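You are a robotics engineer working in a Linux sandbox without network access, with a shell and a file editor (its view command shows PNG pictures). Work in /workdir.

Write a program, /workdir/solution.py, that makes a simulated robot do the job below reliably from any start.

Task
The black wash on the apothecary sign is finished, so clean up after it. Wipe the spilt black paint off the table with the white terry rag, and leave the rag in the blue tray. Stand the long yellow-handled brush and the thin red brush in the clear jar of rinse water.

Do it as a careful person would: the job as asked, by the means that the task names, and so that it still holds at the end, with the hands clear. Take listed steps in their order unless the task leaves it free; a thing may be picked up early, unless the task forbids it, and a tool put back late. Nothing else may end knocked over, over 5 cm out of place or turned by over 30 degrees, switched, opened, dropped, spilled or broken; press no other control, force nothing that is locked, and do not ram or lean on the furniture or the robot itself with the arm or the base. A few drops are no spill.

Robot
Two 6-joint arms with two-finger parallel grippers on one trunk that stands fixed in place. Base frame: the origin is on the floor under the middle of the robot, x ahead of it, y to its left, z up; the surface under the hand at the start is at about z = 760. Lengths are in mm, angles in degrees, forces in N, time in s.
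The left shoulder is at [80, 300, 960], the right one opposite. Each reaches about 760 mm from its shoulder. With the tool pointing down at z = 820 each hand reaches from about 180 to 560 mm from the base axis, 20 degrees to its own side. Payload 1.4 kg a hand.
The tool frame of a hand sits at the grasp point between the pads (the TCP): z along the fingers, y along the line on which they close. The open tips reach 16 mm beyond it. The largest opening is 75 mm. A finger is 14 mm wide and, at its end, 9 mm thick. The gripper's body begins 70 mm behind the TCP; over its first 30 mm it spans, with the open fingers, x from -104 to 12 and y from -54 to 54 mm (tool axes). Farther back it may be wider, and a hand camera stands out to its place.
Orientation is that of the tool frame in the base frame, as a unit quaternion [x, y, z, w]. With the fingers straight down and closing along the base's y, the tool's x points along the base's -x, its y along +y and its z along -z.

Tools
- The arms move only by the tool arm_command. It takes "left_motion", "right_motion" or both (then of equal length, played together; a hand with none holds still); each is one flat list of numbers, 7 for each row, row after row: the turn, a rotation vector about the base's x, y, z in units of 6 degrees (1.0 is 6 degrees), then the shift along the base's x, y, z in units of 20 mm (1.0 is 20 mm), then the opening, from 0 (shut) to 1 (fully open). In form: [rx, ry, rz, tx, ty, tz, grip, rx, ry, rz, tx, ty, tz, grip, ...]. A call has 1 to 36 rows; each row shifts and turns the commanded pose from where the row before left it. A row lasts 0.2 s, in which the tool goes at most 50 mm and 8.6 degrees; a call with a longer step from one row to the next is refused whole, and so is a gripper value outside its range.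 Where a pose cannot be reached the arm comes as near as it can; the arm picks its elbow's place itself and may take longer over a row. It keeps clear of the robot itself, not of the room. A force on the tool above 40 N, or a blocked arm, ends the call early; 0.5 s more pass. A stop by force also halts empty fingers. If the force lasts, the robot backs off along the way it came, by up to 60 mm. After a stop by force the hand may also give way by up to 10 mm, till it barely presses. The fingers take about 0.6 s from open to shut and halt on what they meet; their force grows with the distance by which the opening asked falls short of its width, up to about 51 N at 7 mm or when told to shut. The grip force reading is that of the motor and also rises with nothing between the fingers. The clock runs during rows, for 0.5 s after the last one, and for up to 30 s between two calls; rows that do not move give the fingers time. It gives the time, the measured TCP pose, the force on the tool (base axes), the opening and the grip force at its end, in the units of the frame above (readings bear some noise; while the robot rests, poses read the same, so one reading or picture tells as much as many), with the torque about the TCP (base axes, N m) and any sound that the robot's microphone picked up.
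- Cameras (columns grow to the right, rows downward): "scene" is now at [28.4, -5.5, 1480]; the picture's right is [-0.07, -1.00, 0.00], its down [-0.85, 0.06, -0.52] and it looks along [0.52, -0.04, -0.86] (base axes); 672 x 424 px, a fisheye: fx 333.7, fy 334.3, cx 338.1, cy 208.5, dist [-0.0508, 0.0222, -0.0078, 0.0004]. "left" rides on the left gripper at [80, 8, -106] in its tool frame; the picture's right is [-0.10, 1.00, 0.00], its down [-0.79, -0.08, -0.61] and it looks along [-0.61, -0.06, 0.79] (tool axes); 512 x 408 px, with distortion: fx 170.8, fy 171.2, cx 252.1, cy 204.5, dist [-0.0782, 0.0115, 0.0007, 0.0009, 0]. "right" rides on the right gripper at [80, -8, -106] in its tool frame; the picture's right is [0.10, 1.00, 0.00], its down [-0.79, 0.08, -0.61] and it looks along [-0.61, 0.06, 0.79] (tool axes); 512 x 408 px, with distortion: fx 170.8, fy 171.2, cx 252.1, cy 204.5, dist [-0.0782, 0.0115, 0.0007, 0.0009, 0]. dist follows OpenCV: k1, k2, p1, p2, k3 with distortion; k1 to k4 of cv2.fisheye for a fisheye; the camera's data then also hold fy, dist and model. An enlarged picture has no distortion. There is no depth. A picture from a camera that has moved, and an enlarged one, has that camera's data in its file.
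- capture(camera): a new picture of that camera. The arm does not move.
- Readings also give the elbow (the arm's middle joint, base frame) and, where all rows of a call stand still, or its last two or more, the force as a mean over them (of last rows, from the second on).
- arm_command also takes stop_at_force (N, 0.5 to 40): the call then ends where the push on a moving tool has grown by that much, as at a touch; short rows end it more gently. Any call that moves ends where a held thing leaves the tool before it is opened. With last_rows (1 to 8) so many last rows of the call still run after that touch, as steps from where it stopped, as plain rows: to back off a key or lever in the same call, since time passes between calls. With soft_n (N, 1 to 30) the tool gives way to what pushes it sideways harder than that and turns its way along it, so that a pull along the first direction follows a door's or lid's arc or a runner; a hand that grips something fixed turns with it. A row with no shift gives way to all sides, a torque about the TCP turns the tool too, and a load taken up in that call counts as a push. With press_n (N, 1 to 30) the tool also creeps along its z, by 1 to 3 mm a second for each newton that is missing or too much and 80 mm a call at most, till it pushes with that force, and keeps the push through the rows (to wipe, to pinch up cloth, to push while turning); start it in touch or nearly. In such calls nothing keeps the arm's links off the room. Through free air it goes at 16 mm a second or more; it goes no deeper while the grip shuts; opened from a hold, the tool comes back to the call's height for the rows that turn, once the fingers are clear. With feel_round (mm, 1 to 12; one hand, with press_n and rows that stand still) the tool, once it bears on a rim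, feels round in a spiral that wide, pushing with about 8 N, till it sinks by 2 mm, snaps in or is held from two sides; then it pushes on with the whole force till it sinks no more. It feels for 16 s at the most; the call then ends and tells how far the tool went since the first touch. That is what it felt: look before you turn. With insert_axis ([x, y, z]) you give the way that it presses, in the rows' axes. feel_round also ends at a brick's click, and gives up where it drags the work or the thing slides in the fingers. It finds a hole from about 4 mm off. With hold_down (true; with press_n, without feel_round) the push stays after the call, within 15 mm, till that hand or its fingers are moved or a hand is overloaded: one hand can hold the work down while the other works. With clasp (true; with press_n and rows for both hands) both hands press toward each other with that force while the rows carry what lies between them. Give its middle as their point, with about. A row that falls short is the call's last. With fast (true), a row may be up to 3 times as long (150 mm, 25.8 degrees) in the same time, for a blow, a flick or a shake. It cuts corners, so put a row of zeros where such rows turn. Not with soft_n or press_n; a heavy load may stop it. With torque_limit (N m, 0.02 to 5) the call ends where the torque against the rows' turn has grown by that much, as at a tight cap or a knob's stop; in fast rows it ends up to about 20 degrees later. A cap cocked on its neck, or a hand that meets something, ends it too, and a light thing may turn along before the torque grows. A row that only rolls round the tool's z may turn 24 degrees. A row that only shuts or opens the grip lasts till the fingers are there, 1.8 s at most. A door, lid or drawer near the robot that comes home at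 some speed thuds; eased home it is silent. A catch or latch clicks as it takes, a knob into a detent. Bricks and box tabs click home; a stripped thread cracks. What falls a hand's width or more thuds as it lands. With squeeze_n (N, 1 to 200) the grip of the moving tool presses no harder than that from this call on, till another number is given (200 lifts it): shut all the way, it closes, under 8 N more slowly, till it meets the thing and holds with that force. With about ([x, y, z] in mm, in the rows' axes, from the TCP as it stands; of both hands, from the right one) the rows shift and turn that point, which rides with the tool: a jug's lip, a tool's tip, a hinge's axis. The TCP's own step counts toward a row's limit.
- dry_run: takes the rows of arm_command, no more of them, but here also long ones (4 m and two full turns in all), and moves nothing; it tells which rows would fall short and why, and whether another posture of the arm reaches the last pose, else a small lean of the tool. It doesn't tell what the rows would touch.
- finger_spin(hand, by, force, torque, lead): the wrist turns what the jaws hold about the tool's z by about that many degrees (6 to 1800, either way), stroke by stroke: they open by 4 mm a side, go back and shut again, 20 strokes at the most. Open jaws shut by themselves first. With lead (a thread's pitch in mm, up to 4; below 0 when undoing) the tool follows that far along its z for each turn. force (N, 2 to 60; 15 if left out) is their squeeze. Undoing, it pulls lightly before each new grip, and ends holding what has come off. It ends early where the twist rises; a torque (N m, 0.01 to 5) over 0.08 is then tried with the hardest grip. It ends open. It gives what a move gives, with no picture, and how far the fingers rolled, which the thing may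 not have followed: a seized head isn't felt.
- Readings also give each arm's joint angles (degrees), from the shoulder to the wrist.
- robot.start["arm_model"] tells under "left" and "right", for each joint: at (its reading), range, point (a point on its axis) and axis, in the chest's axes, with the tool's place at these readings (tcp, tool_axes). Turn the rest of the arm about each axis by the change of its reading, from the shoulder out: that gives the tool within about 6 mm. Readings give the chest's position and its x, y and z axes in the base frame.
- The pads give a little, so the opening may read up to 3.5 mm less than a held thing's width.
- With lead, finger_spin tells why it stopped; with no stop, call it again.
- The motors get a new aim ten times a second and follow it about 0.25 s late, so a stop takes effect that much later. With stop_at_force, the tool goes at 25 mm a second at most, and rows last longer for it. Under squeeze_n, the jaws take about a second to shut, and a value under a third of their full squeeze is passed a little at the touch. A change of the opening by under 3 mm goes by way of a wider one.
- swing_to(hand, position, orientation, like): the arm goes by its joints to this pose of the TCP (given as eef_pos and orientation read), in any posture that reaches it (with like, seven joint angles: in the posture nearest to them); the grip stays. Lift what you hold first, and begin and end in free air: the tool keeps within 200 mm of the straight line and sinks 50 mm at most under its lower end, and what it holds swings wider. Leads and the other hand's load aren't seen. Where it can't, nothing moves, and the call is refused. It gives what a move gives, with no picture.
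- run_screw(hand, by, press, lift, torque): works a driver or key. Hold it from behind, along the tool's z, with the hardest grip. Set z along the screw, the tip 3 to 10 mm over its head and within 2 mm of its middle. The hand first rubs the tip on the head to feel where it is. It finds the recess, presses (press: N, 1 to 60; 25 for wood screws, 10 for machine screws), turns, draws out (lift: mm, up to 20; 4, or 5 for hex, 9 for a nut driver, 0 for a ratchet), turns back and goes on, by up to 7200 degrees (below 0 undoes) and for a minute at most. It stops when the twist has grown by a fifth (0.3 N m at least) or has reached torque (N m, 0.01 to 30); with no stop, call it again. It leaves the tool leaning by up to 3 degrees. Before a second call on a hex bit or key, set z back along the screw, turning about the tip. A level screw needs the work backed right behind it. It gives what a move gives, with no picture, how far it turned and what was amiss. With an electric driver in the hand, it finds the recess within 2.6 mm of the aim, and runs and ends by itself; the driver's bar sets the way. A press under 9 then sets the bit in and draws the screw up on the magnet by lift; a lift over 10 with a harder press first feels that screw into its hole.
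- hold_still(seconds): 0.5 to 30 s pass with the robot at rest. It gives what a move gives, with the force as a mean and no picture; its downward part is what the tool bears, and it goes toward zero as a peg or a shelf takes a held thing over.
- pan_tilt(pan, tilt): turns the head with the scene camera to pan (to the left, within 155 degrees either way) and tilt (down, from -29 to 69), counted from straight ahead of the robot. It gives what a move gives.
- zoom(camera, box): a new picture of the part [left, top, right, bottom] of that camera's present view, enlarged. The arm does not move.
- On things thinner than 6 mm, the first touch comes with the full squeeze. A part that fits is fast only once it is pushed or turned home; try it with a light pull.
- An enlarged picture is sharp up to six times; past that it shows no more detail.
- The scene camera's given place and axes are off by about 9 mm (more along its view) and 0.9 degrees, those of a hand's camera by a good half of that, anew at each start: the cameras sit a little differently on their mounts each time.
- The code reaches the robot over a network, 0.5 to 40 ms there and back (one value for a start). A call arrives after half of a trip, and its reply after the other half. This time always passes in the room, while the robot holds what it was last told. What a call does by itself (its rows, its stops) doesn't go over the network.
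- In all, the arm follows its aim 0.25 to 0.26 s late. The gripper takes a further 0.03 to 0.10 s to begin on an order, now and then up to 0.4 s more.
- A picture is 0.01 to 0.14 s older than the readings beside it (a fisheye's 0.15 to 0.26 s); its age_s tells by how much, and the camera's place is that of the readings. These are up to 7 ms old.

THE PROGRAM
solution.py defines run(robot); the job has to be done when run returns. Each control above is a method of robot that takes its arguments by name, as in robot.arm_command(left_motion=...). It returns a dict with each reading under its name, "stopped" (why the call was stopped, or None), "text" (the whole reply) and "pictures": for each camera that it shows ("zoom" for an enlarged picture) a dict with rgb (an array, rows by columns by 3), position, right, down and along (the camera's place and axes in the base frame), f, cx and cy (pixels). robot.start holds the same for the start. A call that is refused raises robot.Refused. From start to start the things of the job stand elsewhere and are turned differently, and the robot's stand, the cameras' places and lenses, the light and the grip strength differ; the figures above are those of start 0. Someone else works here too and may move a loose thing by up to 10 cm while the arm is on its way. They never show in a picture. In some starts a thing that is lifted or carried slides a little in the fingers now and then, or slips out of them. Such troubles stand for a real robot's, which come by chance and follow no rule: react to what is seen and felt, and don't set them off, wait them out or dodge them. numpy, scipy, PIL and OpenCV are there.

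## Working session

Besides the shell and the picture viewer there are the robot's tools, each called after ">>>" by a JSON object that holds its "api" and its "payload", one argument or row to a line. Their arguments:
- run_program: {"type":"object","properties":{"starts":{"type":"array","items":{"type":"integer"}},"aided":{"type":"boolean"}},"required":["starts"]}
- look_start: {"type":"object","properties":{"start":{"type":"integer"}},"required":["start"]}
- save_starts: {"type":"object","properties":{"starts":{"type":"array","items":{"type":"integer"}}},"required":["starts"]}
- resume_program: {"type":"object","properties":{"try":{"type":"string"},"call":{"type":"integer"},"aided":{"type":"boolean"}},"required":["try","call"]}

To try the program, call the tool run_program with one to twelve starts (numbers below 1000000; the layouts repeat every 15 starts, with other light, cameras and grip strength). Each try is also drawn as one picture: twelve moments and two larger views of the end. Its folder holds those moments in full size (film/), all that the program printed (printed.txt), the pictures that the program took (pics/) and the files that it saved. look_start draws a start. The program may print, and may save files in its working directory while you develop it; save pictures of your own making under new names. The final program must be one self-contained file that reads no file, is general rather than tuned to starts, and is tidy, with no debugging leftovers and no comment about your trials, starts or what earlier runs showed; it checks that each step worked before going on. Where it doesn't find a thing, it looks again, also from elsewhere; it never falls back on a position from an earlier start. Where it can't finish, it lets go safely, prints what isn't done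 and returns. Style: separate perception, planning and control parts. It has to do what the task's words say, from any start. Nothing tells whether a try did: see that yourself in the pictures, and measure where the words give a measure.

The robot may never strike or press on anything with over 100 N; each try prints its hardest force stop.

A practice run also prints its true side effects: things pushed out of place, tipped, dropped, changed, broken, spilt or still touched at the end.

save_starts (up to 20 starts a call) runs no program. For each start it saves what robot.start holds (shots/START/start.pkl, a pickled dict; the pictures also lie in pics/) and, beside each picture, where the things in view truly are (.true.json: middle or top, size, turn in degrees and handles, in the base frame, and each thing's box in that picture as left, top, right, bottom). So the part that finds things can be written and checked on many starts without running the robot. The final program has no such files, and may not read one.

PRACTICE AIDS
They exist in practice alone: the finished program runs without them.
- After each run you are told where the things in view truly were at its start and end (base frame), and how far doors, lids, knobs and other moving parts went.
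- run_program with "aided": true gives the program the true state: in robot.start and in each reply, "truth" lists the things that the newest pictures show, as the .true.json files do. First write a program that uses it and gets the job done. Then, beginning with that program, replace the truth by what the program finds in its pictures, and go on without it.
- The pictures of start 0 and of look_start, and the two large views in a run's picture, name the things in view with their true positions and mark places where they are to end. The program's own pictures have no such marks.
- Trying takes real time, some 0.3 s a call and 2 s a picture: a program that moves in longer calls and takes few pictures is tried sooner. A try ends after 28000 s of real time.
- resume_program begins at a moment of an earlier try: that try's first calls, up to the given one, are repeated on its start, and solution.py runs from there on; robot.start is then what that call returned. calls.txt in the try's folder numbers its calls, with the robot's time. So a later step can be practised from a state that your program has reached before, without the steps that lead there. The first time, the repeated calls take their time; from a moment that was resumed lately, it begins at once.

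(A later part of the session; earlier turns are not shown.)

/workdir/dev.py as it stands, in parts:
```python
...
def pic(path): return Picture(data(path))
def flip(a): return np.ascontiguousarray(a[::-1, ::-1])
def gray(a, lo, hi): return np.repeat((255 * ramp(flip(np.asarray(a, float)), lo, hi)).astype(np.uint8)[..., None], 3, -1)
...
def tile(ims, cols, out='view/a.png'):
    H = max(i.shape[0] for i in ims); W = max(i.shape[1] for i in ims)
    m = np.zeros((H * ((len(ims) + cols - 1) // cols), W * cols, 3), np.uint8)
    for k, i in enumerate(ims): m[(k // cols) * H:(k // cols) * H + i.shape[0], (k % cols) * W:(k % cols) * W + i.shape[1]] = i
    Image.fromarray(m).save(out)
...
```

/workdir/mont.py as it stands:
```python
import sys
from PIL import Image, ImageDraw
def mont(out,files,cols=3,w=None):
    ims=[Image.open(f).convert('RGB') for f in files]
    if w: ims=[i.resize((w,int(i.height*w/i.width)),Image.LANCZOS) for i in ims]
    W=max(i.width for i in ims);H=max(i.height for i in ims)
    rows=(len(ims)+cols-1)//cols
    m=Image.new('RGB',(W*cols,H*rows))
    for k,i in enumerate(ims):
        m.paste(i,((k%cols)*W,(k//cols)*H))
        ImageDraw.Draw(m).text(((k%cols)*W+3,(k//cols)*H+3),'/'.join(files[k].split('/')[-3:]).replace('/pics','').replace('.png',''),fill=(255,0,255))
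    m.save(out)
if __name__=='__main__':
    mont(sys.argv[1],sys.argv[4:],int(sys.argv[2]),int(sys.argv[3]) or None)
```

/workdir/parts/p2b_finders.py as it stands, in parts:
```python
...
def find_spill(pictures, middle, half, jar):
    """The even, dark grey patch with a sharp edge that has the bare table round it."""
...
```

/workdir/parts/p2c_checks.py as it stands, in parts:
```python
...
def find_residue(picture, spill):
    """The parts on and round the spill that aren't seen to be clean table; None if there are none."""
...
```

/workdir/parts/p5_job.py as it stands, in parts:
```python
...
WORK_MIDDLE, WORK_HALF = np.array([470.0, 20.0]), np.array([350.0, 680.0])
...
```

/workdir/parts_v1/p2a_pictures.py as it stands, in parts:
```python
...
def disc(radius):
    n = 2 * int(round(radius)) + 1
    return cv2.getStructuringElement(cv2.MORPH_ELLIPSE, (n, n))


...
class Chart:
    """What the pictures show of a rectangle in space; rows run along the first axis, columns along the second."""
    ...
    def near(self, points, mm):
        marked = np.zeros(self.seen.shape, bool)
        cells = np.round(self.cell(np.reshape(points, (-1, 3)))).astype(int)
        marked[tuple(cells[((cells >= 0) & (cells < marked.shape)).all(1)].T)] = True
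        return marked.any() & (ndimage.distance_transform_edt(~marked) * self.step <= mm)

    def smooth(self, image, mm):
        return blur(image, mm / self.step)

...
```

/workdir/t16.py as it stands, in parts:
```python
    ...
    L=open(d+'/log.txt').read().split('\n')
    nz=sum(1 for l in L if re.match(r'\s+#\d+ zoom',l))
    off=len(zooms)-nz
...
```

```bash
cd /workdir && grep -E "find_resid|find_spill|plan_wipe|left lower" runs/016_start15/log.txt | cut -c1-150 | head -24; grep -c "find_residue -> Patch" runs/01[2-6]*/log.txt | grep -v ":0"; python3 mont.py view/a.png 4 330 $(ls runs/016_start15/pics/*_zoom.png | sed -n '4p;7,13p')
```

```text
    find_spill -> Patch([461.8  15.1 760. ] az 115 n 1118)
  #23 t=30 left lower at [613.7 147.4 787. ] tipz 772.5 lag [ 5.3 -3.1 18.4] [-0.6 -1.7 -0.1] w 65.8 F [-8.0, 1.4, 3.3]
    plan_wipe -> [Move(left cost 0.12 p [461.   19.4 785.4] q [-34.7  54.3  68.9  45.4 -11.3  44.2]), array(9, 3)]
  #34 t=50 left lower at [461.1  17.8 791.3] tipz 776.0 lag [ 1.4 -2.4 17.9] [-0.9 -0.3  0.7] w 7.0 F [-1.2, 0.0, 5.8]
    find_residue -> Patch([455.3  13.9 760. ] az 111 n 1315)
    plan_wipe -> [Move(left cost 0.41 p [451.2  12.4 785.4] q [-36.7  54.2  69.   47.9  13.3 -55.6]), array(15, 3)]
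  #48 t=79 left lower at [454.5   8.8 792. ] tipz 776.7 lag [ 5.4 -8.4 18.6] [-1.7 -1.8 -0.8] w 7.0 F [-0.2, -0.6, 4.7]
    find_residue -> Patch([457.8 -12.2 760. ] az -22 n 91)
    plan_wipe -> [Move(left cost 0.06 p [456.2  -9.3 785.7] q [-38.3  60.9  56.2  51.7  -4.4  21.2]), array(3, 3)]
  #64 t=116 left lower at [456.4 -10.7 790.5] tipz 774.9 lag [ 3.3 -2.5 23.8] [-0.8 -1.2  0.7] w 7.2 F [0.1, -1.2, 7.5]
    find_residue -> Patch([457.7 -11.9 760. ] az -20 n 111)
    plan_wipe -> [Move(left cost 0.19 p [454.5 -11.3 785.7] q [-37.8  61.   56.1  52.3   5.6 -27.3]), array(3, 3)]
  #79 t=135 left lower at [456.1 -13.3 788.5] tipz 772.9 lag [ 4.2 -8.5 28.8] [-1.8 -1.9 -1.2] w 7.2 F [2.3, -2.3, 9.1]
    find_residue -> Patch([458.5 -12.  760. ] az -20 n 137)
    plan_wipe -> [Move(left cost 0.06 p [456.9  -9.1 785.7] q [-38.3  61.1  55.9  51.8  -4.4  21.3]), array(3, 3)]
  #94 t=155 left lower at [457.7 -11.6 789.7] tipz 774.1 lag [ 4.5 -5.4 30. ] [-1.7 -1.5  0.6] w 7.2 F [-3.7, 3.2, 6.8]
    find_residue -> Patch([458.6 -12.  760. ] az -19 n 130)
    plan_wipe -> [Move(left cost 0.17 p [455.5 -10.9 785.7] q [-37.9  61.   56.   51.5   3.7 -17.5]), array(3, 3)]
  #108 t=174 left lower at [457.9 -13.5 789.8] tipz 774.2 lag [ 3.7 -8.4 23.1] [-1.8 -1.9 -1.1] w 7.2 F [2.1, -2.7, 7.1]
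    find_residue -> Patch([458.6 -12.1 760. ] az -19 n 128)
    plan_wipe -> [Move(left cost 0.06 p [456.9  -9.2 785.7] q [-38.3  61.1  55.9  51.9  -4.4  21.3]), array(3, 3)]
  #123 t=194 left lower at [458.1 -10.8 789.9] tipz 774.3 lag [ 4.9 -4.6 30.2] [-1.7 -1.3  0.8] w 7.2 F [-5.3, 4.4, 7.0]
    find_residue -> Patch([458.7 -12.  760. ] az -19 n 121)
  #138 t=213 left lower at [292.6 -92.3 814.1] tipz 798.5 lag [ 1.7 -1.2  9.5] [-1.  -0.5  0.6] w 7.2 F [-0.3, -0.7, 1.6]
runs/013_start2/log.txt:1
runs/013_start4/log.txt:1
runs/014_start11/log.txt:1
runs/014_start8/log.txt:1
runs/015_start15/log.txt:1
runs/015_start17/log.txt:1
runs/016_start15/log.txt:7
runs/016_start19/log.txt:1
```

View /workdir/view/a.png

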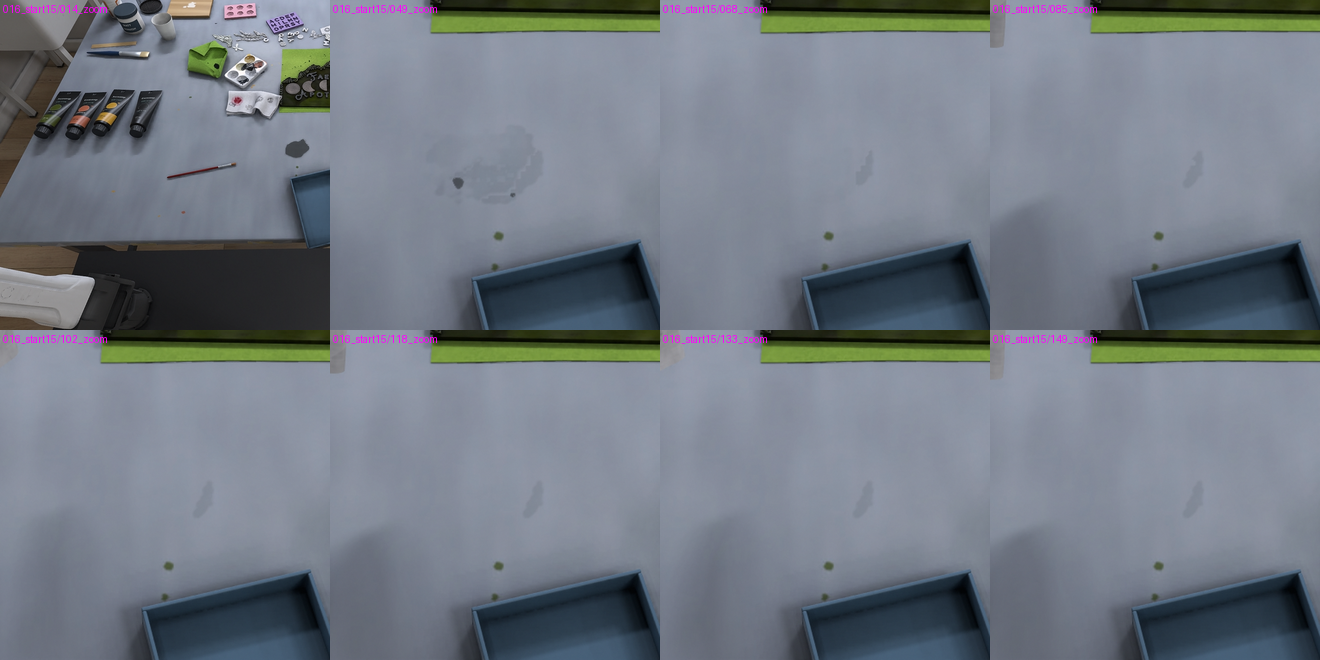

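```bash
cd /workdir && cat > t25.py <<'EOF'
from dev import *
import re
ims=[]
for d in sorted(sum((glob.glob(a) for a in sys.argv[1:]),[])):
    zooms=sorted(glob.glob(d+'/pics/*_zoom.png'), key=lambda f:int(os.path.basename(f).split('_')[0]))
    k=-1; last=None; sp=None
    for l in open(d+'/log.txt'):
        if re.match(r'\s+#\d+ zoom',l): k+=1
        m=re.search(r'find_spill -> Patch\(\[([^\]]*)\]',l)
        if m and sp is None: sp=np.array(m.group(1).split(),float); ks=k
        if 'find_residue' in l: last=k
    if last is None: continue
    spill=find_spill([pic(z) for z in zooms[ks-2:ks]],WORK_MIDDLE,WORK_HALF,None)
    P=pic(zooms[last]); c=Chart([P],sp,100,1.0)
    im=gray(c.smooth(c.shade,1)-np.median(c.shade),-0.15,0.1)
    if spill is not None:
        e=flip(c.near(spill.points,2).astype(np.uint8)); im[(cv2.dilate(e,disc(1))-e)>0]=(255,120,120)
        r=find_residue(P,spill)
        if r is not None: im[flip(c.near(r.points,0.5))]=(0,255,0)
    cv2.putText(im,d[5:],(3,12),0,0.4,(255,0,255),1); ims.append(im)
tile(ims,6)
EOF
python3 t25.py 'runs/01[3-6]_*'
```

```text
(no output)
```

View /workdir/view/a.png

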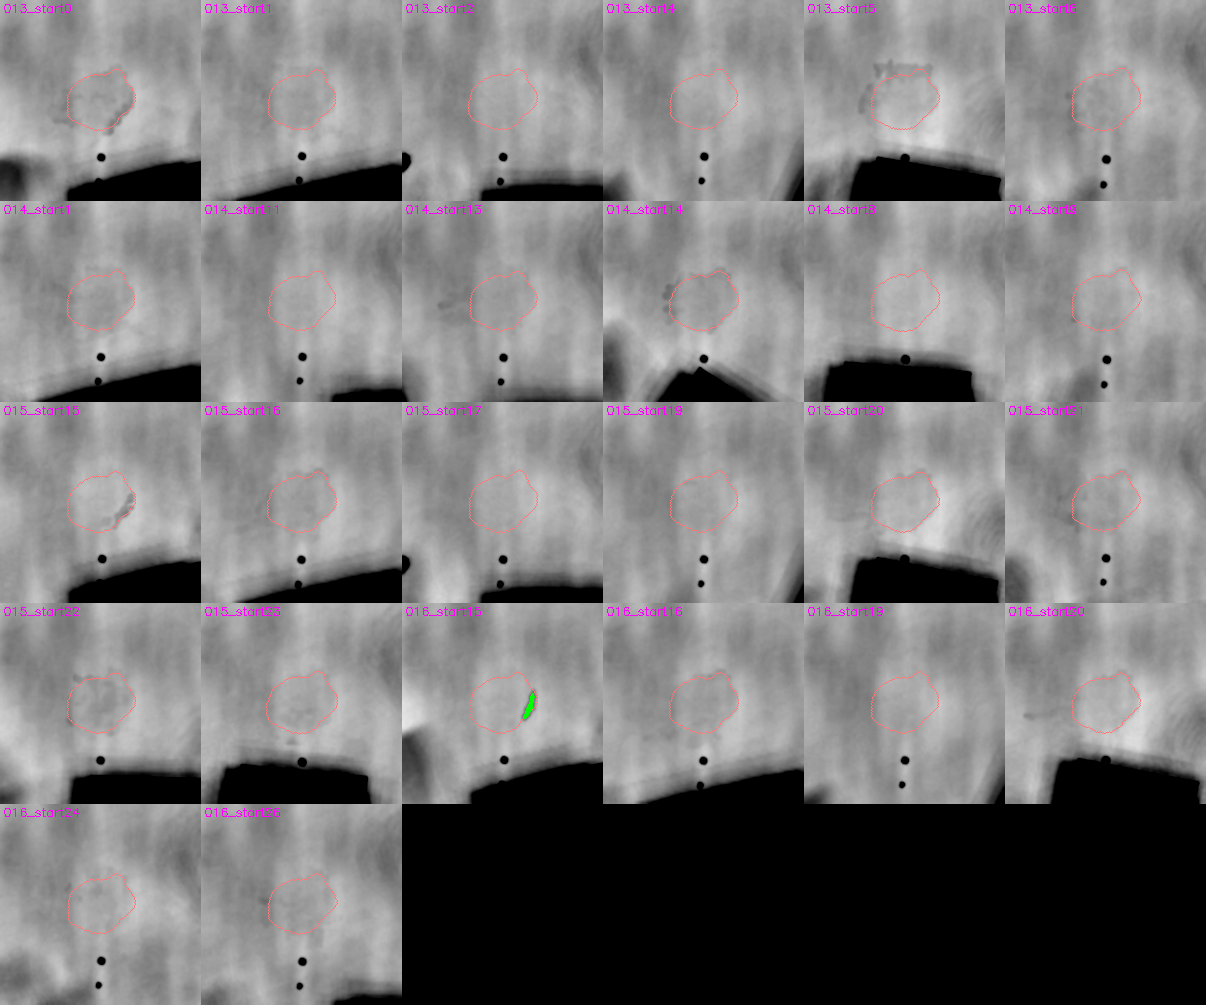

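```bash
cd /workdir && ls && wc -l parts/* && cat parts/p0_head* parts/p1_geometry* && cat parts/p3_planning*
```

```text
brief.sh
build.sh
dbg
dev.py
ed.py
exp
kin.py
mont.py
parts
parts_v1
pics
runs
shots
solution.py
start0
t1.py
t10.py
t11.py
t12.py
t13.py
t14.py
t15.py
t16.py
t17.py
t18.py
t19.py
t2.py
t20.py
t21.py
t22.py
t23.py
t24.py
t25.py
t3.py
t4.py
t5.py
t6.py
t7.py
t8.py
t9.py
tab.py
view
   17 parts/p0_head.py
  162 parts/p1_geometry.py
  161 parts/p2a_pictures.py
  284 parts/p2b_finders.py
  113 parts/p2c_checks.py
  367 parts/p3_planning.py
  208 parts/p4_control.py
  348 parts/p5_job.py
 1660 total
"""Clean up after the black wash: wipe the spill with the rag, leave the rag in the tray,
and stand both brushes, bristles down, in the jar of rinse water.

The parts are geometry, perception, planning, control and the job that ties them together.
Lengths are in mm and angles in degrees, in the robot's base frame.
"""
from collections import Counter, namedtuple
from dataclasses import dataclass
from functools import partial
from itertools import product

import cv2
import numpy as np
from scipy import ndimage
from scipy.optimize import least_squares
from scipy.spatial.transform import Rotation

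# ======================================================================================
# Geometry: the things of the job, the arms' kinematics and the robot's shape
# ======================================================================================

TABLE_Z = 760.0
UP = np.array([0.0, 0.0, 1.0])

JAR_RADIUS, JAR_RIM_RADIUS, JAR_HEIGHT, JAR_FLOOR = 53.0, 47.0, 130.0, 5.0
TRAY_HALF, TRAY_HEIGHT = np.array([90.0, 60.0]), 25.0

HANDS = ("left", "right")
SIDE = {"left": 1.0, "right": -1.0}
UPPER_ARM, FOREARM, FOREARM_BEND = 264.0, 252.24, 13.76
SHOULDER_OFFSET, WRIST_LINK, TOOL_LENGTH, TOOL_OFFSET = 20.0, 74.0, 166.3, 44.0
FINGER_TIP, FULL_OPENING = 16.0, 75.0
# Base, shoulder, elbow, wrist pitch, wrist yaw and roll; clear of the stretched and the folded-over poses.
JOINT_LOW = np.array([-140.0, -60.0, 20.0, -86.0, -80.0, -116.0])
JOINT_HIGH = np.array([140.0, 110.0, 168.0, 86.0, 80.0, 116.0])

Pose = namedtuple("Pose", "p R")


def unit(v):
    v = np.asarray(v, float)
    return v / np.maximum(np.linalg.norm(v, axis=-1, keepdims=True), 1e-12)


def dot(a, b):
    return np.sum(a * b, axis=-1)


def heading(degrees):
    """The level unit vector at that azimuth."""
    a = np.radians(degrees)
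    return np.stack([np.cos(a), np.sin(a), np.zeros_like(a)], -1)


def azimuth(v):
    return np.degrees(np.arctan2(v[..., 1], v[..., 0]))


def turn(axis, degrees):
    """Rotation matrices about the axes by the angles."""
    return Rotation.from_rotvec(unit(axis) * np.radians(degrees)[..., None]).as_matrix()


def rotation_vector(R):
    return np.degrees(Rotation.from_matrix(R).as_rotvec())


def apply(R, v):
    return np.einsum("...ij,...j->...i", R, v)


def on_table(xy, height=0.0):
    return np.array([xy[0], xy[1], TABLE_Z + height])


def shifted(pose, shift):
    return Pose(pose.p + shift, pose.R)


def combinations(*choices):
    """One array for each list of choices, which together run through all their combinations."""
    return [np.array(column, float) for column in zip(*product(*choices))]


def segment_distance(points, a, b):
    along = np.clip(dot(points - a, b - a) / max(dot(b - a, b - a), 1e-9), 0, 1)
    return np.linalg.norm(points - a - along[..., None] * (b - a), axis=-1)


def arm_base(hand):
    return np.array([60.0, 300.0 * SIDE[hand], 960.0])


def arm_chain(hand, q):
    """The tool's pose, the joints' places from shoulder to wrist, and the wrist's yaw axis."""
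    q = np.asarray(q, float)
    out, across = heading(q[..., 0]), heading(q[..., 0] + 90)

    def in_plane(degrees):
        a = np.radians(degrees)[..., None]
        return out * np.sin(a) + UP * np.cos(a)

    shoulder = arm_base(hand) + SHOULDER_OFFSET * out
    elbow = shoulder + UPPER_ARM * in_plane(q[..., 1])
    pitch = elbow + FOREARM * in_plane(q[..., 1] + q[..., 2] - FOREARM_BEND)
    link = in_plane(q[..., 1:4].sum(-1))
    wrist = pitch + WRIST_LINK * link
    yaw, roll = np.radians(q[..., 4:5]), np.radians(q[..., 5:6])
    z = link * np.cos(yaw) + across * np.sin(yaw)
    y0 = across * np.cos(yaw) - link * np.sin(yaw)
    x0 = np.cross(y0, z)
    x = x0 * np.cos(roll) + y0 * np.sin(roll)
    pose = Pose(wrist + TOOL_LENGTH * z + TOOL_OFFSET * x, np.stack([x, np.cross(z, x), z], -1))
    return pose, (shoulder, elbow, pitch, wrist), x0


def forward(hand, q):
    return arm_chain(hand, q)[0]


def inverse(hand, pose, stretch=False):
    """Joint angles for the poses; NaN where out of reach, unless the arm is to stretch toward them."""
    x, z = pose.R[..., 0], pose.R[..., 2]
    wrist = pose.p - TOOL_LENGTH * z - TOOL_OFFSET * x - arm_base(hand)
    base = azimuth(wrist)
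    out, across = heading(base), heading(base + 90)
    yaw = np.arcsin(np.clip(dot(z, across), -1, 1))
    total = np.arctan2(dot(z, out), z[..., 2] + 0 * base) % (2 * np.pi)
    link = out * np.sin(total)[..., None] + UP * np.cos(total)[..., None]
    y0 = across * np.cos(yaw)[..., None] - link * np.sin(yaw)[..., None]
    roll = np.arctan2(dot(x, y0), dot(x, np.cross(y0, z)))
    a = dot(wrist, out) - SHOULDER_OFFSET - WRIST_LINK * np.sin(total)
    b = wrist[..., 2] - WRIST_LINK * np.cos(total)
    c = (a * a + b * b - UPPER_ARM ** 2 - FOREARM ** 2) / (2 * UPPER_ARM * FOREARM)
    bend = np.arccos(np.clip(c, -1, 1))
    if not stretch:
        bend = np.where(np.abs(c) <= 1, bend, np.nan)
    shoulder = np.arctan2(a, b) - np.arctan2(FOREARM * np.sin(bend), UPPER_ARM + FOREARM * np.cos(bend))
    elbow = bend + np.radians(FOREARM_BEND)
    return np.degrees(np.stack([np.radians(base), shoulder, elbow, total - shoulder - elbow, yaw, roll], -1))


def joint_margin(q):
    """Degrees left to the nearest joint limit; far below zero where out of reach."""
    return np.nan_to_num(np.minimum(q - JOINT_LOW, JOINT_HIGH - q), nan=-99.0).min(-1)


FINGER_BALLS = 11


def hand_balls(hand, opening):
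    """Balls (x, y, z, radius) in the tool frame that cover the hand; the fingers and their gap come first."""
    half = opening / 2
    finger = [(0, half + 3, 9, 7), (-7, half + 4, -6, 13), (-13, half + 5, -27, 20), (-42, half + 5, -40, 22)]
    gap = [(0, y, 9, 7) for y in (-half / 2, 0, half / 2)]
    body = [(x, y, -72, 25) for x in (-10, -48, -84) for y in (-32, 32)]
    camera = [(80, 8 * SIDE[hand], -113, 20), (48, 8 * SIDE[hand], -118, 11), (22, 8 * SIDE[hand], -118, 11)]
    motor = [(-44, 0, -115, 33), (-44, 0, -166, 42)]
    fingers = [(x, side * y, z, r) for x, y, z, r in finger for side in (1, -1)]
    return np.array(fingers + gap + body + camera + motor, float)


def place_balls(pose, balls):
    return pose.p[..., None, :] + np.einsum("...ij,kj->...ki", pose.R, balls[:, :3]), balls[:, 3]


def arm_balls(hand, q, opening, load=None):
    """Centres and radii of balls that cover the hand, the arm and, last, the load (tool-frame balls)."""
    pose, (shoulder, elbow, pitch, wrist), yaw_axis = arm_chain(hand, q)
    links = [(wrist - 62 * yaw_axis, 42.0), (0.5 * (wrist + pitch) - 40 * yaw_axis, 40.0)]
    links += [(pitch + t * (elbow - pitch), 46.0 + 14 * t) for t in np.linspace(0, 1, 7)]
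    links += [(elbow + t * (shoulder - elbow), 52.0) for t in np.linspace(0.2, 1, 5)]
    parts = [place_balls(pose, hand_balls(hand, opening)),
             (np.stack([centre for centre, _ in links], -2), np.array([radius for _, radius in links]))]
    if load is not None:
        parts.append(place_balls(pose, load))
    return np.concatenate([c for c, _ in parts], -2), np.concatenate([r for _, r in parts])


# ======================================================================================
# Planning: hand poses and routes that keep clear of what is on the table
# ======================================================================================

CLUTTER_HEIGHT = 45.0
BRUSH_OPENING, RAG_OPENING, RAG_RELEASE = 34.0, 66.0, 48.0
RAG_LOAD = np.array([[0.0, 0.0, 45.0, 55.0]])
ENTRY_HEIGHT = JAR_HEIGHT + 50.0
# What laying a brush down and taking it anew costs over the poses that it needs, and a cost not worth trying.
RELAY_COST, HOPELESS = 1.5, 25.0

# The hand goes to hover first, and from there in a straight line to pose.
Move = namedtuple("Move", "hand hover pose cost")
NO_MOVE = Move(None, None, None, np.inf)
# Ways for a brush to lie on the table, and the cost of getting it from there into the jar.
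Places = namedtuple("Places", "tips pointing cost")


def parked(hand):
    return np.array([85.0 * SIDE[hand], 10.0, 100.0, 62.0, 0.0, 0.0])


def shortfall(value, least, wanted):
    """A cost that is 0 from the wanted value up, 1 at the least one, and endless below."""
    return np.where(value < least, np.inf, ramp(value, wanted, least) ** 2)


def cheapest(hand, hover, pose, cost):
    i = np.argmin(cost)
    return Move(hand, Pose(hover.p[i], hover.R[i]), Pose(pose.p[i], pose.R[i]), cost[i])


def brush_load(brush, held):
    """Balls along a brush that is given in the tool frame."""
    centres = brush_points(brush, held)
    return np.c_[centres, np.full(len(centres), 8.0)]


class Table:
    """What is known of the table and the things on it, and how far balls in space are from them."""

    def __init__(self):
        self.eye = self.ground = self.spill = None
        self.mishaps = []  # hands and their joint angles where something went wrong, to be tried otherwise
        self.forget()

    def forget(self):
        """Drop what is known of the things that can move."""
        self.jar = self.tray = self.rag = None
        self.lying, self.standing = {}, {}

    def knows(self, thing):
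        if isinstance(thing, Brush):
            return thing in self.lying or thing in self.standing
        return getattr(self, thing) is not None

    def jar_gap(self, centres, radii):
        if self.jar is None:
            return np.full(centres.shape[:-1], np.inf)
        beside = np.linalg.norm(centres[..., :2] - self.jar[:2], axis=-1) - JAR_RADIUS
        above = centres[..., 2] - TABLE_Z - JAR_HEIGHT
        return np.hypot(np.maximum(beside, 0), np.maximum(above, 0)) + np.minimum(np.maximum(beside, above), 0) - radii

    def tray_gap(self, centres, radii):
        if self.tray is None:
            return np.full(centres.shape[:-1], np.inf)
        above = np.maximum(centres[..., 2] - TABLE_Z - TRAY_HEIGHT, 0)
        return np.hypot(beyond_walls(self.tray, centres), above) - radii

    def brush_gap(self, centres, radii):
        gaps = [segment_distance(centres, *brush_points(*item)[[0, -1]]) - 7 for item in self.standing.items()]
        return np.min(gaps + [np.full(centres.shape[:-1], np.inf)], axis=0) - radii

    def clutter_gap(self, centres, radii):
        beside = 0.0 if self.ground is None else self.ground.chart.read(self.ground.room, centres)
        return np.hypot(beside, np.maximum(centres[..., 2] - TABLE_Z - CLUTTER_HEIGHT, 0)) - radii

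    def overhang(self, points):
        """How far the points are from lying well over the table."""
        return np.maximum(50 - self.ground.chart.read(self.ground.inland, points), 0)

    def sight_gap(self, centres, radii, points):
        """For each of the points, how far the balls are from hiding it."""
        return np.array([(segment_distance(centres, self.eye, point) - radii).min(-1) for point in points])


def body_gap(hand, centres, radii):
    """The distance to the robot's own shoulder plate, its mast and the other arm's shoulder."""
    plate = np.linalg.norm(np.maximum(np.abs(centres - [0, 0, 900]) - [145, 405, 25], 0), axis=-1)
    plate = np.where(np.linalg.norm(centres - arm_base(hand), axis=-1) < 130, np.inf, plate)
    mast = segment_distance(centres, 900 * UP, 1500 * UP) - 50
    other = arm_base(hand) * [1, -1, 1]
    shoulder = segment_distance(centres, other, other + 260 * UP) - 70
    return np.minimum(plate, np.minimum(mast, shoulder)) - radii


def free_air(table, hand, centres, radii):
    """The least distance of the balls from anything that they could strike on their way."""
    gaps = [table.jar_gap(centres, radii), table.brush_gap(centres, radii), body_gap(hand, centres, radii),
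            centres[..., 2] - TABLE_Z - CLUTTER_HEIGHT - radii]
    return np.min(gaps, axis=0).min(-1)


def pose_cost(table, hand, poses, opening, load=None, touching=False, at_jar=False, sight=()):
    """How awkward each of the poses is; endless where the arm can't take it or would strike something."""
    q = inverse(hand, poses)
    cost = shortfall(joint_margin(q), 0, 16)
    usable = np.isfinite(cost)
    if not usable.any():
        return cost
    centres, radii = arm_balls(hand, q[usable], opening)
    height = (centres[..., 2] - TABLE_Z - radii)[:, FINGER_BALLS if touching else 0:]
    penalty = shortfall(height.min(1), 8, 35) + shortfall(body_gap(hand, centres, radii).min(1), 5, 40)
    penalty += 2 * shortfall(table.jar_gap(centres, radii).min(1), *((6, 25) if at_jar else (14, 50)))
    penalty += shortfall(table.brush_gap(centres, radii).min(1), 4, 30)
    penalty += shortfall(table.tray_gap(centres, radii).min(1), 2, 20)
    penalty += 1.5 * ramp(table.clutter_gap(centres, radii).min(1), 25, -10) ** 2
    for q_then in (q_then for hand_then, q_then in table.mishaps if hand_then == hand):
        penalty += ramp(np.abs(q[usable] - q_then).max(1), 14, 6)
    if len(sight):
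        penalty += 3 * ramp(table.sight_gap(centres, radii, sight).min(0), 35, -10) ** 2
    if load is not None:
        centres, radii = place_balls(Pose(poses.p[usable], poses.R[usable]), load)
        penalty += 0.5 * ramp(table.brush_gap(centres, radii).min(1), 20, -10) ** 2
        if not at_jar:
            penalty += shortfall(table.jar_gap(centres, radii).min(1), -8, 20)
    cost[usable] += penalty
    return cost


def plan_route(table, hand, start, goal, opening, load):
    """Corners in joint space between which the arm and its load stay clear; None if there are none."""

    def balls_and_gap(q):
        centres, radii = arm_balls(hand, q, opening, load)
        return centres, free_air(table, hand, centres, radii)

    end_balls, end_gaps = balls_and_gap(np.array([start, goal]))

    def judge(routes):
        share = np.linspace(0, 1, 24)[:, None]
        q = (routes[:, :-1, None] * (1 - share) + routes[:, 1:, None] * share).reshape(len(routes), -1, 6)
        centres, gap = balls_and_gap(q)
        wanted = np.full(gap.shape, 40.0)
        for balls, end_gap in zip(end_balls, end_gaps):
            wanted = np.minimum(wanted, end_gap - 2 + 0.25 * np.linalg.norm(centres - balls, axis=-1).max(-1))
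        cost = np.linalg.norm(np.diff(centres, axis=1), axis=-1).max(-1).sum(1)
        if load is not None:
            cost += 10 * table.overhang(centres[:, :, -len(load):].mean(2)).mean(1)
        lack = np.maximum(wanted - gap, 0).max(1)
        best = np.argmin(cost + 60 * lack)
        return routes[best], lack[best]

    best, lack = judge(np.array([[start, goal]]))
    random = np.random.default_rng(0)
    for corners, spread in ((1, 8), (1, 20), (2, 15), (2, 30), (2, 50)):
        if lack < 3:
            break
        share = np.sort(random.uniform(0, 1, (200, corners, 1)), axis=1)
        between = start + share * (goal - start) + random.normal(0, spread, (200, corners, 6))
        routes = np.concatenate([np.tile(start, (200, 1, 1)), np.clip(between, JOINT_LOW + 4, JOINT_HIGH - 4),
                                 np.tile(goal, (200, 1, 1))], axis=1)
        best, lack = min((best, lack), judge(routes), key=lambda judged: judged[1])
    return best if lack < 22 else None


def plan_wait(table, hand, q, opening, load, sight):
    """Joint angles at which the arm keeps its load over the table but hides few of the points."""
    base, raised = combinations(np.arange(-70, 71, 7), (0, 8, 16, 24))
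    options = np.tile(q, (len(base), 1))
    options[:, 0], options[:, 1] = base, np.maximum(q[1] - raised, JOINT_LOW[1] + 4)
    centres, radii = arm_balls(hand, options, opening, load)
    cost = 8 * ramp(free_air(table, hand, centres, radii), 35, -30)
    cost += 6 * np.mean(ramp(table.sight_gap(centres, radii, sight), 80, -10) ** 2, axis=0)
    cost += table.overhang(centres[:, -len(load):].mean(1)) / 25 + np.abs(options - q).sum(1) / 300
    return options[np.argmin(cost)]


def plan_lookouts(table, hand):
    """Joint angles at which the hand's camera looks down on the table from free air."""
    options = np.array([[base, 0.0, 92.0, 80.0, 0.0, 0.0] for base in SIDE[hand] * np.array([20, -35])])
    return options[free_air(table, hand, *arm_balls(hand, options, FULL_OPENING)) > 30]


def hand_down(facing, tilt, side=0.0):
    """Orientations with the fingers down, tipped toward the level direction facing and then about it."""
    z = -UP * np.cos(np.radians(tilt))[..., None] + facing * np.sin(np.radians(tilt))[..., None]
    y = np.cross(UP, facing) + 0 * z
    return turn(facing + 0 * z, side + 0 * tilt) @ np.stack([np.cross(y, z), y, z], -1)


def fingertips_at(points, R):
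    return Pose(points - FINGER_TIP * R[..., 2], R)


def backed_off(poses, distance):
    return Pose(poses.p - distance * poses.R[..., 2], poses.R)


def plan_pinch(table, hand):
    """Where to pinch the rag: near its middle and, if it lies spread out, with the fingers closing along it."""
    rag, steps = table.rag, np.arange(-24, 25, 12)
    sides = np.array([rag.axis, np.cross(UP, rag.axis)])
    spread_out = ramp(np.divide(*np.std(rag.points @ sides.T, axis=0)), 1.15, 1.6)
    facing, tilt, along, across = combinations(np.arange(0, 360, 10), np.arange(-16, 45, 4), steps, steps)
    R = hand_down(heading(azimuth(rag.axis) + facing), tilt)
    poses = fingertips_at(rag.middle + np.c_[along, across] @ sides + 6 * UP, R)
    hovers = backed_off(poses, 110)
    cost = (tilt / 60) ** 2 + (along ** 2 + across ** 2) / 22 ** 2
    cost += spread_out * (4 * np.cos(np.radians(facing)) ** 2 + (along / 18) ** 2)
    cost += pose_cost(table, hand, poses, RAG_OPENING, touching=True) + pose_cost(table, hand, hovers, RAG_OPENING) / 2
    return cheapest(hand, hovers, poses, cost)


def rag_in_hand(rag, pose):
    """Where the middle of the rag will hang, in the tool frame, once it is pinched from this pose."""
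    return (rag.middle - 14 * UP - pose.p) @ pose.R * [1, 0, 1]


def plan_wipe(table, hand, stain, crosswise):
    """A Move onto the stain, and the corners of the strokes that cover it, as shifts from there."""
    facing, tilt = combinations(np.arange(-180, 180, 10), np.arange(0, 46, 4))
    R = hand_down(heading(facing), tilt)
    offsets = stain.points - stain.middle
    best, best_strokes = NO_MOVE, None
    for way in heading(np.arange(0, 180, 22.5)):
        across = np.cross(UP, way)
        length = min(np.abs(offsets @ way).max() + 14, 60)
        width = min(np.abs(offsets @ across).max() - 8, 40)
        lanes = np.linspace(-width, width, int(np.ceil(width / 11)) + 1) if width > 4 else [0.0]
        strokes = np.array([sign * length * way + lane * across for lane in lanes for sign in (-1, 1, -1)])
        places = stain.middle + np.array([strokes[0], strokes[1], strokes[-2], strokes[-1]])
        cost = (tilt / 50) ** 2 + sum(pose_cost(table, hand, fingertips_at(place + 10 * UP + 0 * R[..., 2], R), 10.0,
                                                RAG_LOAD, touching=True) for place in places) / 2
        cost += 2 * np.mean(ramp(table.ground.chart.read(table.ground.room, places), 70, 0) ** 2)
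        if crosswise is not None:
            cost += 0.7 * abs(dot(way, crosswise))
        poses = fingertips_at(stain.middle + 10 * UP + 0 * R[..., 2], R)
        hovers = backed_off(shifted(poses, 30 * UP), 80)
        move = cheapest(hand, hovers, poses, cost + pose_cost(table, hand, hovers, 10.0, RAG_LOAD) / 2)
        if move.cost < best.cost:
            best, best_strokes = move, strokes
    return best, best_strokes


def plan_stow(table, hand, middle):
    """Where to set the rag, its middle given in the tool frame, in the tray; its halves fall along the tray."""
    half_turn, twist, tilt = combinations((90, 270), np.arange(-90, 90, 7.5), np.arange(-20, 46, 3))
    R = hand_down(heading(azimuth(table.tray.axis) + half_turn + twist), tilt)
    poses = fingertips_at(table.tray.middle - (R @ (middle - FINGER_TIP * UP)) * [1, 1, 0] + 32 * UP, R)
    hovers = shifted(poses, 100 * UP)
    cost = 1.5 * np.sin(np.radians(twist)) ** 2 + (tilt / 40) ** 2
    cost += pose_cost(table, hand, poses, RAG_RELEASE, touching=True) + pose_cost(table, hand, hovers, 10.0, RAG_LOAD)
    return cheapest(hand, hovers, poses, cost)


def grasp_poses(tips, pointing, hold, flip, tilt, side):
    """Poses astride lying brushes, so far from their tips, with the fingertips on the table.

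    The fingers are tipped toward the bristles by tilt and across the brush by side. The hand's camera is over
    the handle's end where flip is 1, and over the bristles where it is -1.
    """
    R = hand_down(flip * pointing, flip * tilt + 0 * side, side)
    places = tips - hold * pointing + 0 * R[..., 2]
    return fingertips_at(places + (places[:, 2:] - TABLE_Z) / -R[:, 2, 2:] * R[..., 2], R)


def plan_grasps(table, brush, stick):
    """The ways of taking the lying brush, the easiest first."""
    side, moves = np.linspace(-brush.side_tilt, brush.side_tilt, 9), []
    for hand, hold, flip, tilt in product(HANDS, brush.holds, (1, -1), brush.tilts):
        poses = grasp_poses(stick.tip, stick.pointing, hold, flip, tilt, side)
        hovers = backed_off(poses, 55)
        cost = 1.5 * (side / brush.side_tilt) ** 2 + (tilt / 35) ** 2 + ((hold - brush.holds[0]) / 60) ** 2
        cost += pose_cost(table, hand, poses, BRUSH_OPENING, touching=True)
        moves.append(cheapest(hand, hovers, poses, cost + pose_cost(table, hand, hovers, BRUSH_OPENING) / 2))
    return sorted((move for move in moves if move.cost < HOPELESS), key=lambda move: move.cost)


def plan_stand(table, hand, brush, held, now=None):
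    """How to lower a brush, given in the tool frame, through the jar's mouth to its floor."""
    spin, lean, veer, drop = combinations(np.arange(0, 360, 12), (8, 14), (-90, -45, 0, 45, 90, 180), brush.drops)
    way = heading(spin + veer)
    pointing = -UP * np.cos(np.radians(lean))[:, None] - way * np.sin(np.radians(lean))[:, None]

    def frame(first, second):
        second = unit(second - dot(first, second)[..., None] * first)
        return np.stack([first, second, np.cross(first, second)], -1)

    R = frame(pointing, heading(spin)) @ frame(held.pointing, UP).T
    foot = table.jar + (JAR_FLOOR + drop)[:, None] * UP - way * (55 * np.tan(np.radians(lean)))[:, None]
    poses = Pose(foot - R @ held.tip, R)
    hovers = Pose(table.jar + ENTRY_HEIGHT * UP - R @ held.tip, R)
    sight = [table.jar + (ENTRY_HEIGHT + height) * UP for height in (0, 50, 100)]
    load = brush_load(brush, held)
    cost = (drop / 25) ** 2 + (veer / 180) ** 2 + 0.2 * (lean / 14) ** 2
    # Seen from the side, the hand hides little and any pivoting of the brush shows.
    away = unit((table.jar - table.eye) * [1, 1, 0])
    cost += 1.2 * (heading(spin) @ away) ** 2
    if not table.standing:
        # The first brush is to lean away from the robot, out of the way of the hand that brings the second.
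        cost += 0.8 * (1 - way @ away)
    if now is not None:
        cost += np.linalg.norm(rotation_vector(R @ now.R.T), axis=-1) / 30
    cost += pose_cost(table, hand, poses, brush.release, load, at_jar=True)
    cost += pose_cost(table, hand, hovers, 10.0, load, at_jar=True, sight=sight)
    cost += pose_cost(table, hand, plan_withdrawal(poses), brush.release, at_jar=True) / 2
    return cheapest(hand, hovers, poses, cost)


def plan_withdrawal(poses):
    return shifted(backed_off(poses, 65), 20 * UP)


def resting_places(table, brush):
    """Where the brush could lie in plain view on the bare table."""
    x, y, bearing = combinations(np.arange(260, 601, 30), np.arange(-480, 481, 30), np.arange(0, 360, 15))
    pointing = heading(bearing)
    tips = np.c_[x, y, np.full(len(x), TABLE_Z + brush.lying_height)] + 0.5 * brush.length * pointing
    points = tips[:, None] - np.linspace(0, brush.length, 12)[:, None] * pointing[:, None]
    rooms = [table.ground.chart.read(room, points) for room in (table.ground.room, table.ground.inland)]
    rooms += [table.jar_gap(points + share * (table.eye - points), 0) for share in (0, 0.08, 0.16)]
    rooms += [segment_distance(points, *brush_points(other, stick)[[0, -1]]) - 15
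              for other, stick in table.lying.items() if other is not brush]
    if table.rag is not None:
        rooms.append(np.linalg.norm(points - table.rag.middle, axis=-1) - 90)
    cost = shortfall(np.min(rooms, axis=0).min(1), 18, 55)
    tips, pointing, cost = (values[np.isfinite(cost)] for values in (tips, pointing, cost))
    onward = np.full(len(tips), HOPELESS)
    for hand, flip, tilt in product(HANDS, (1, -1), (0, 12)) if table.jar is not None and len(tips) else ():
        poses = grasp_poses(tips, pointing, brush.holds[0], flip, tilt, np.zeros(len(tips)))
        held = in_tool_frame(Stick(tips[0], pointing[0], 1.0, 1.0), Pose(poses.p[0], poses.R[0]))
        grasp = pose_cost(table, hand, poses, BRUSH_OPENING, touching=True)
        grasp += pose_cost(table, hand, backed_off(poses, 55), BRUSH_OPENING) / 2 + (tilt / 35) ** 2
        onward = np.minimum(onward, grasp + plan_stand(table, hand, brush, held).cost)
    return Places(tips, pointing, cost + onward + RELAY_COST)


def plan_lay(table, hand, brush, held, places):
    """How to lay a brush, given in the tool frame, on the best of the places."""
    if not len(places.tips):
        return NO_MOVE
    flip, tilt = -np.sign(held.pointing[0]), np.degrees(np.arcsin(held.pointing[2]))
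    poses = grasp_poses(places.tips, places.pointing, dot(held.tip, held.pointing), flip, tilt, 0 * places.cost)
    hovers = shifted(poses, 70 * UP)
    cost = places.cost + pose_cost(table, hand, poses, BRUSH_OPENING, touching=True)
    return cheapest(hand, hovers, poses, cost + pose_cost(table, hand, hovers, 10.0, brush_load(brush, held)) / 2)


def plan_brush(table, brush, stick):
    """The grasp that gets a lying brush into the jar most easily, and where to lay it down first, if need be."""
    grasps = plan_grasps(table, brush, stick)
    best, relay, least = NO_MOVE, None, HOPELESS
    for grasp in grasps:
        if grasp.cost < least:
            cost = grasp.cost + plan_stand(table, grasp.hand, brush, in_tool_frame(stick, grasp.pose)).cost
            if cost < least:
                best, least = grasp, cost
    if grasps and grasps[0].cost + RELAY_COST < least:
        places = resting_places(table, brush)
        for grasp in grasps[:12]:
            lay = plan_lay(table, grasp.hand, brush, in_tool_frame(stick, grasp.pose), places)
            if grasp.cost + lay.cost < least:
                best, relay, least = grasp, lay, grasp.cost + lay.cost
    return best, relay
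```

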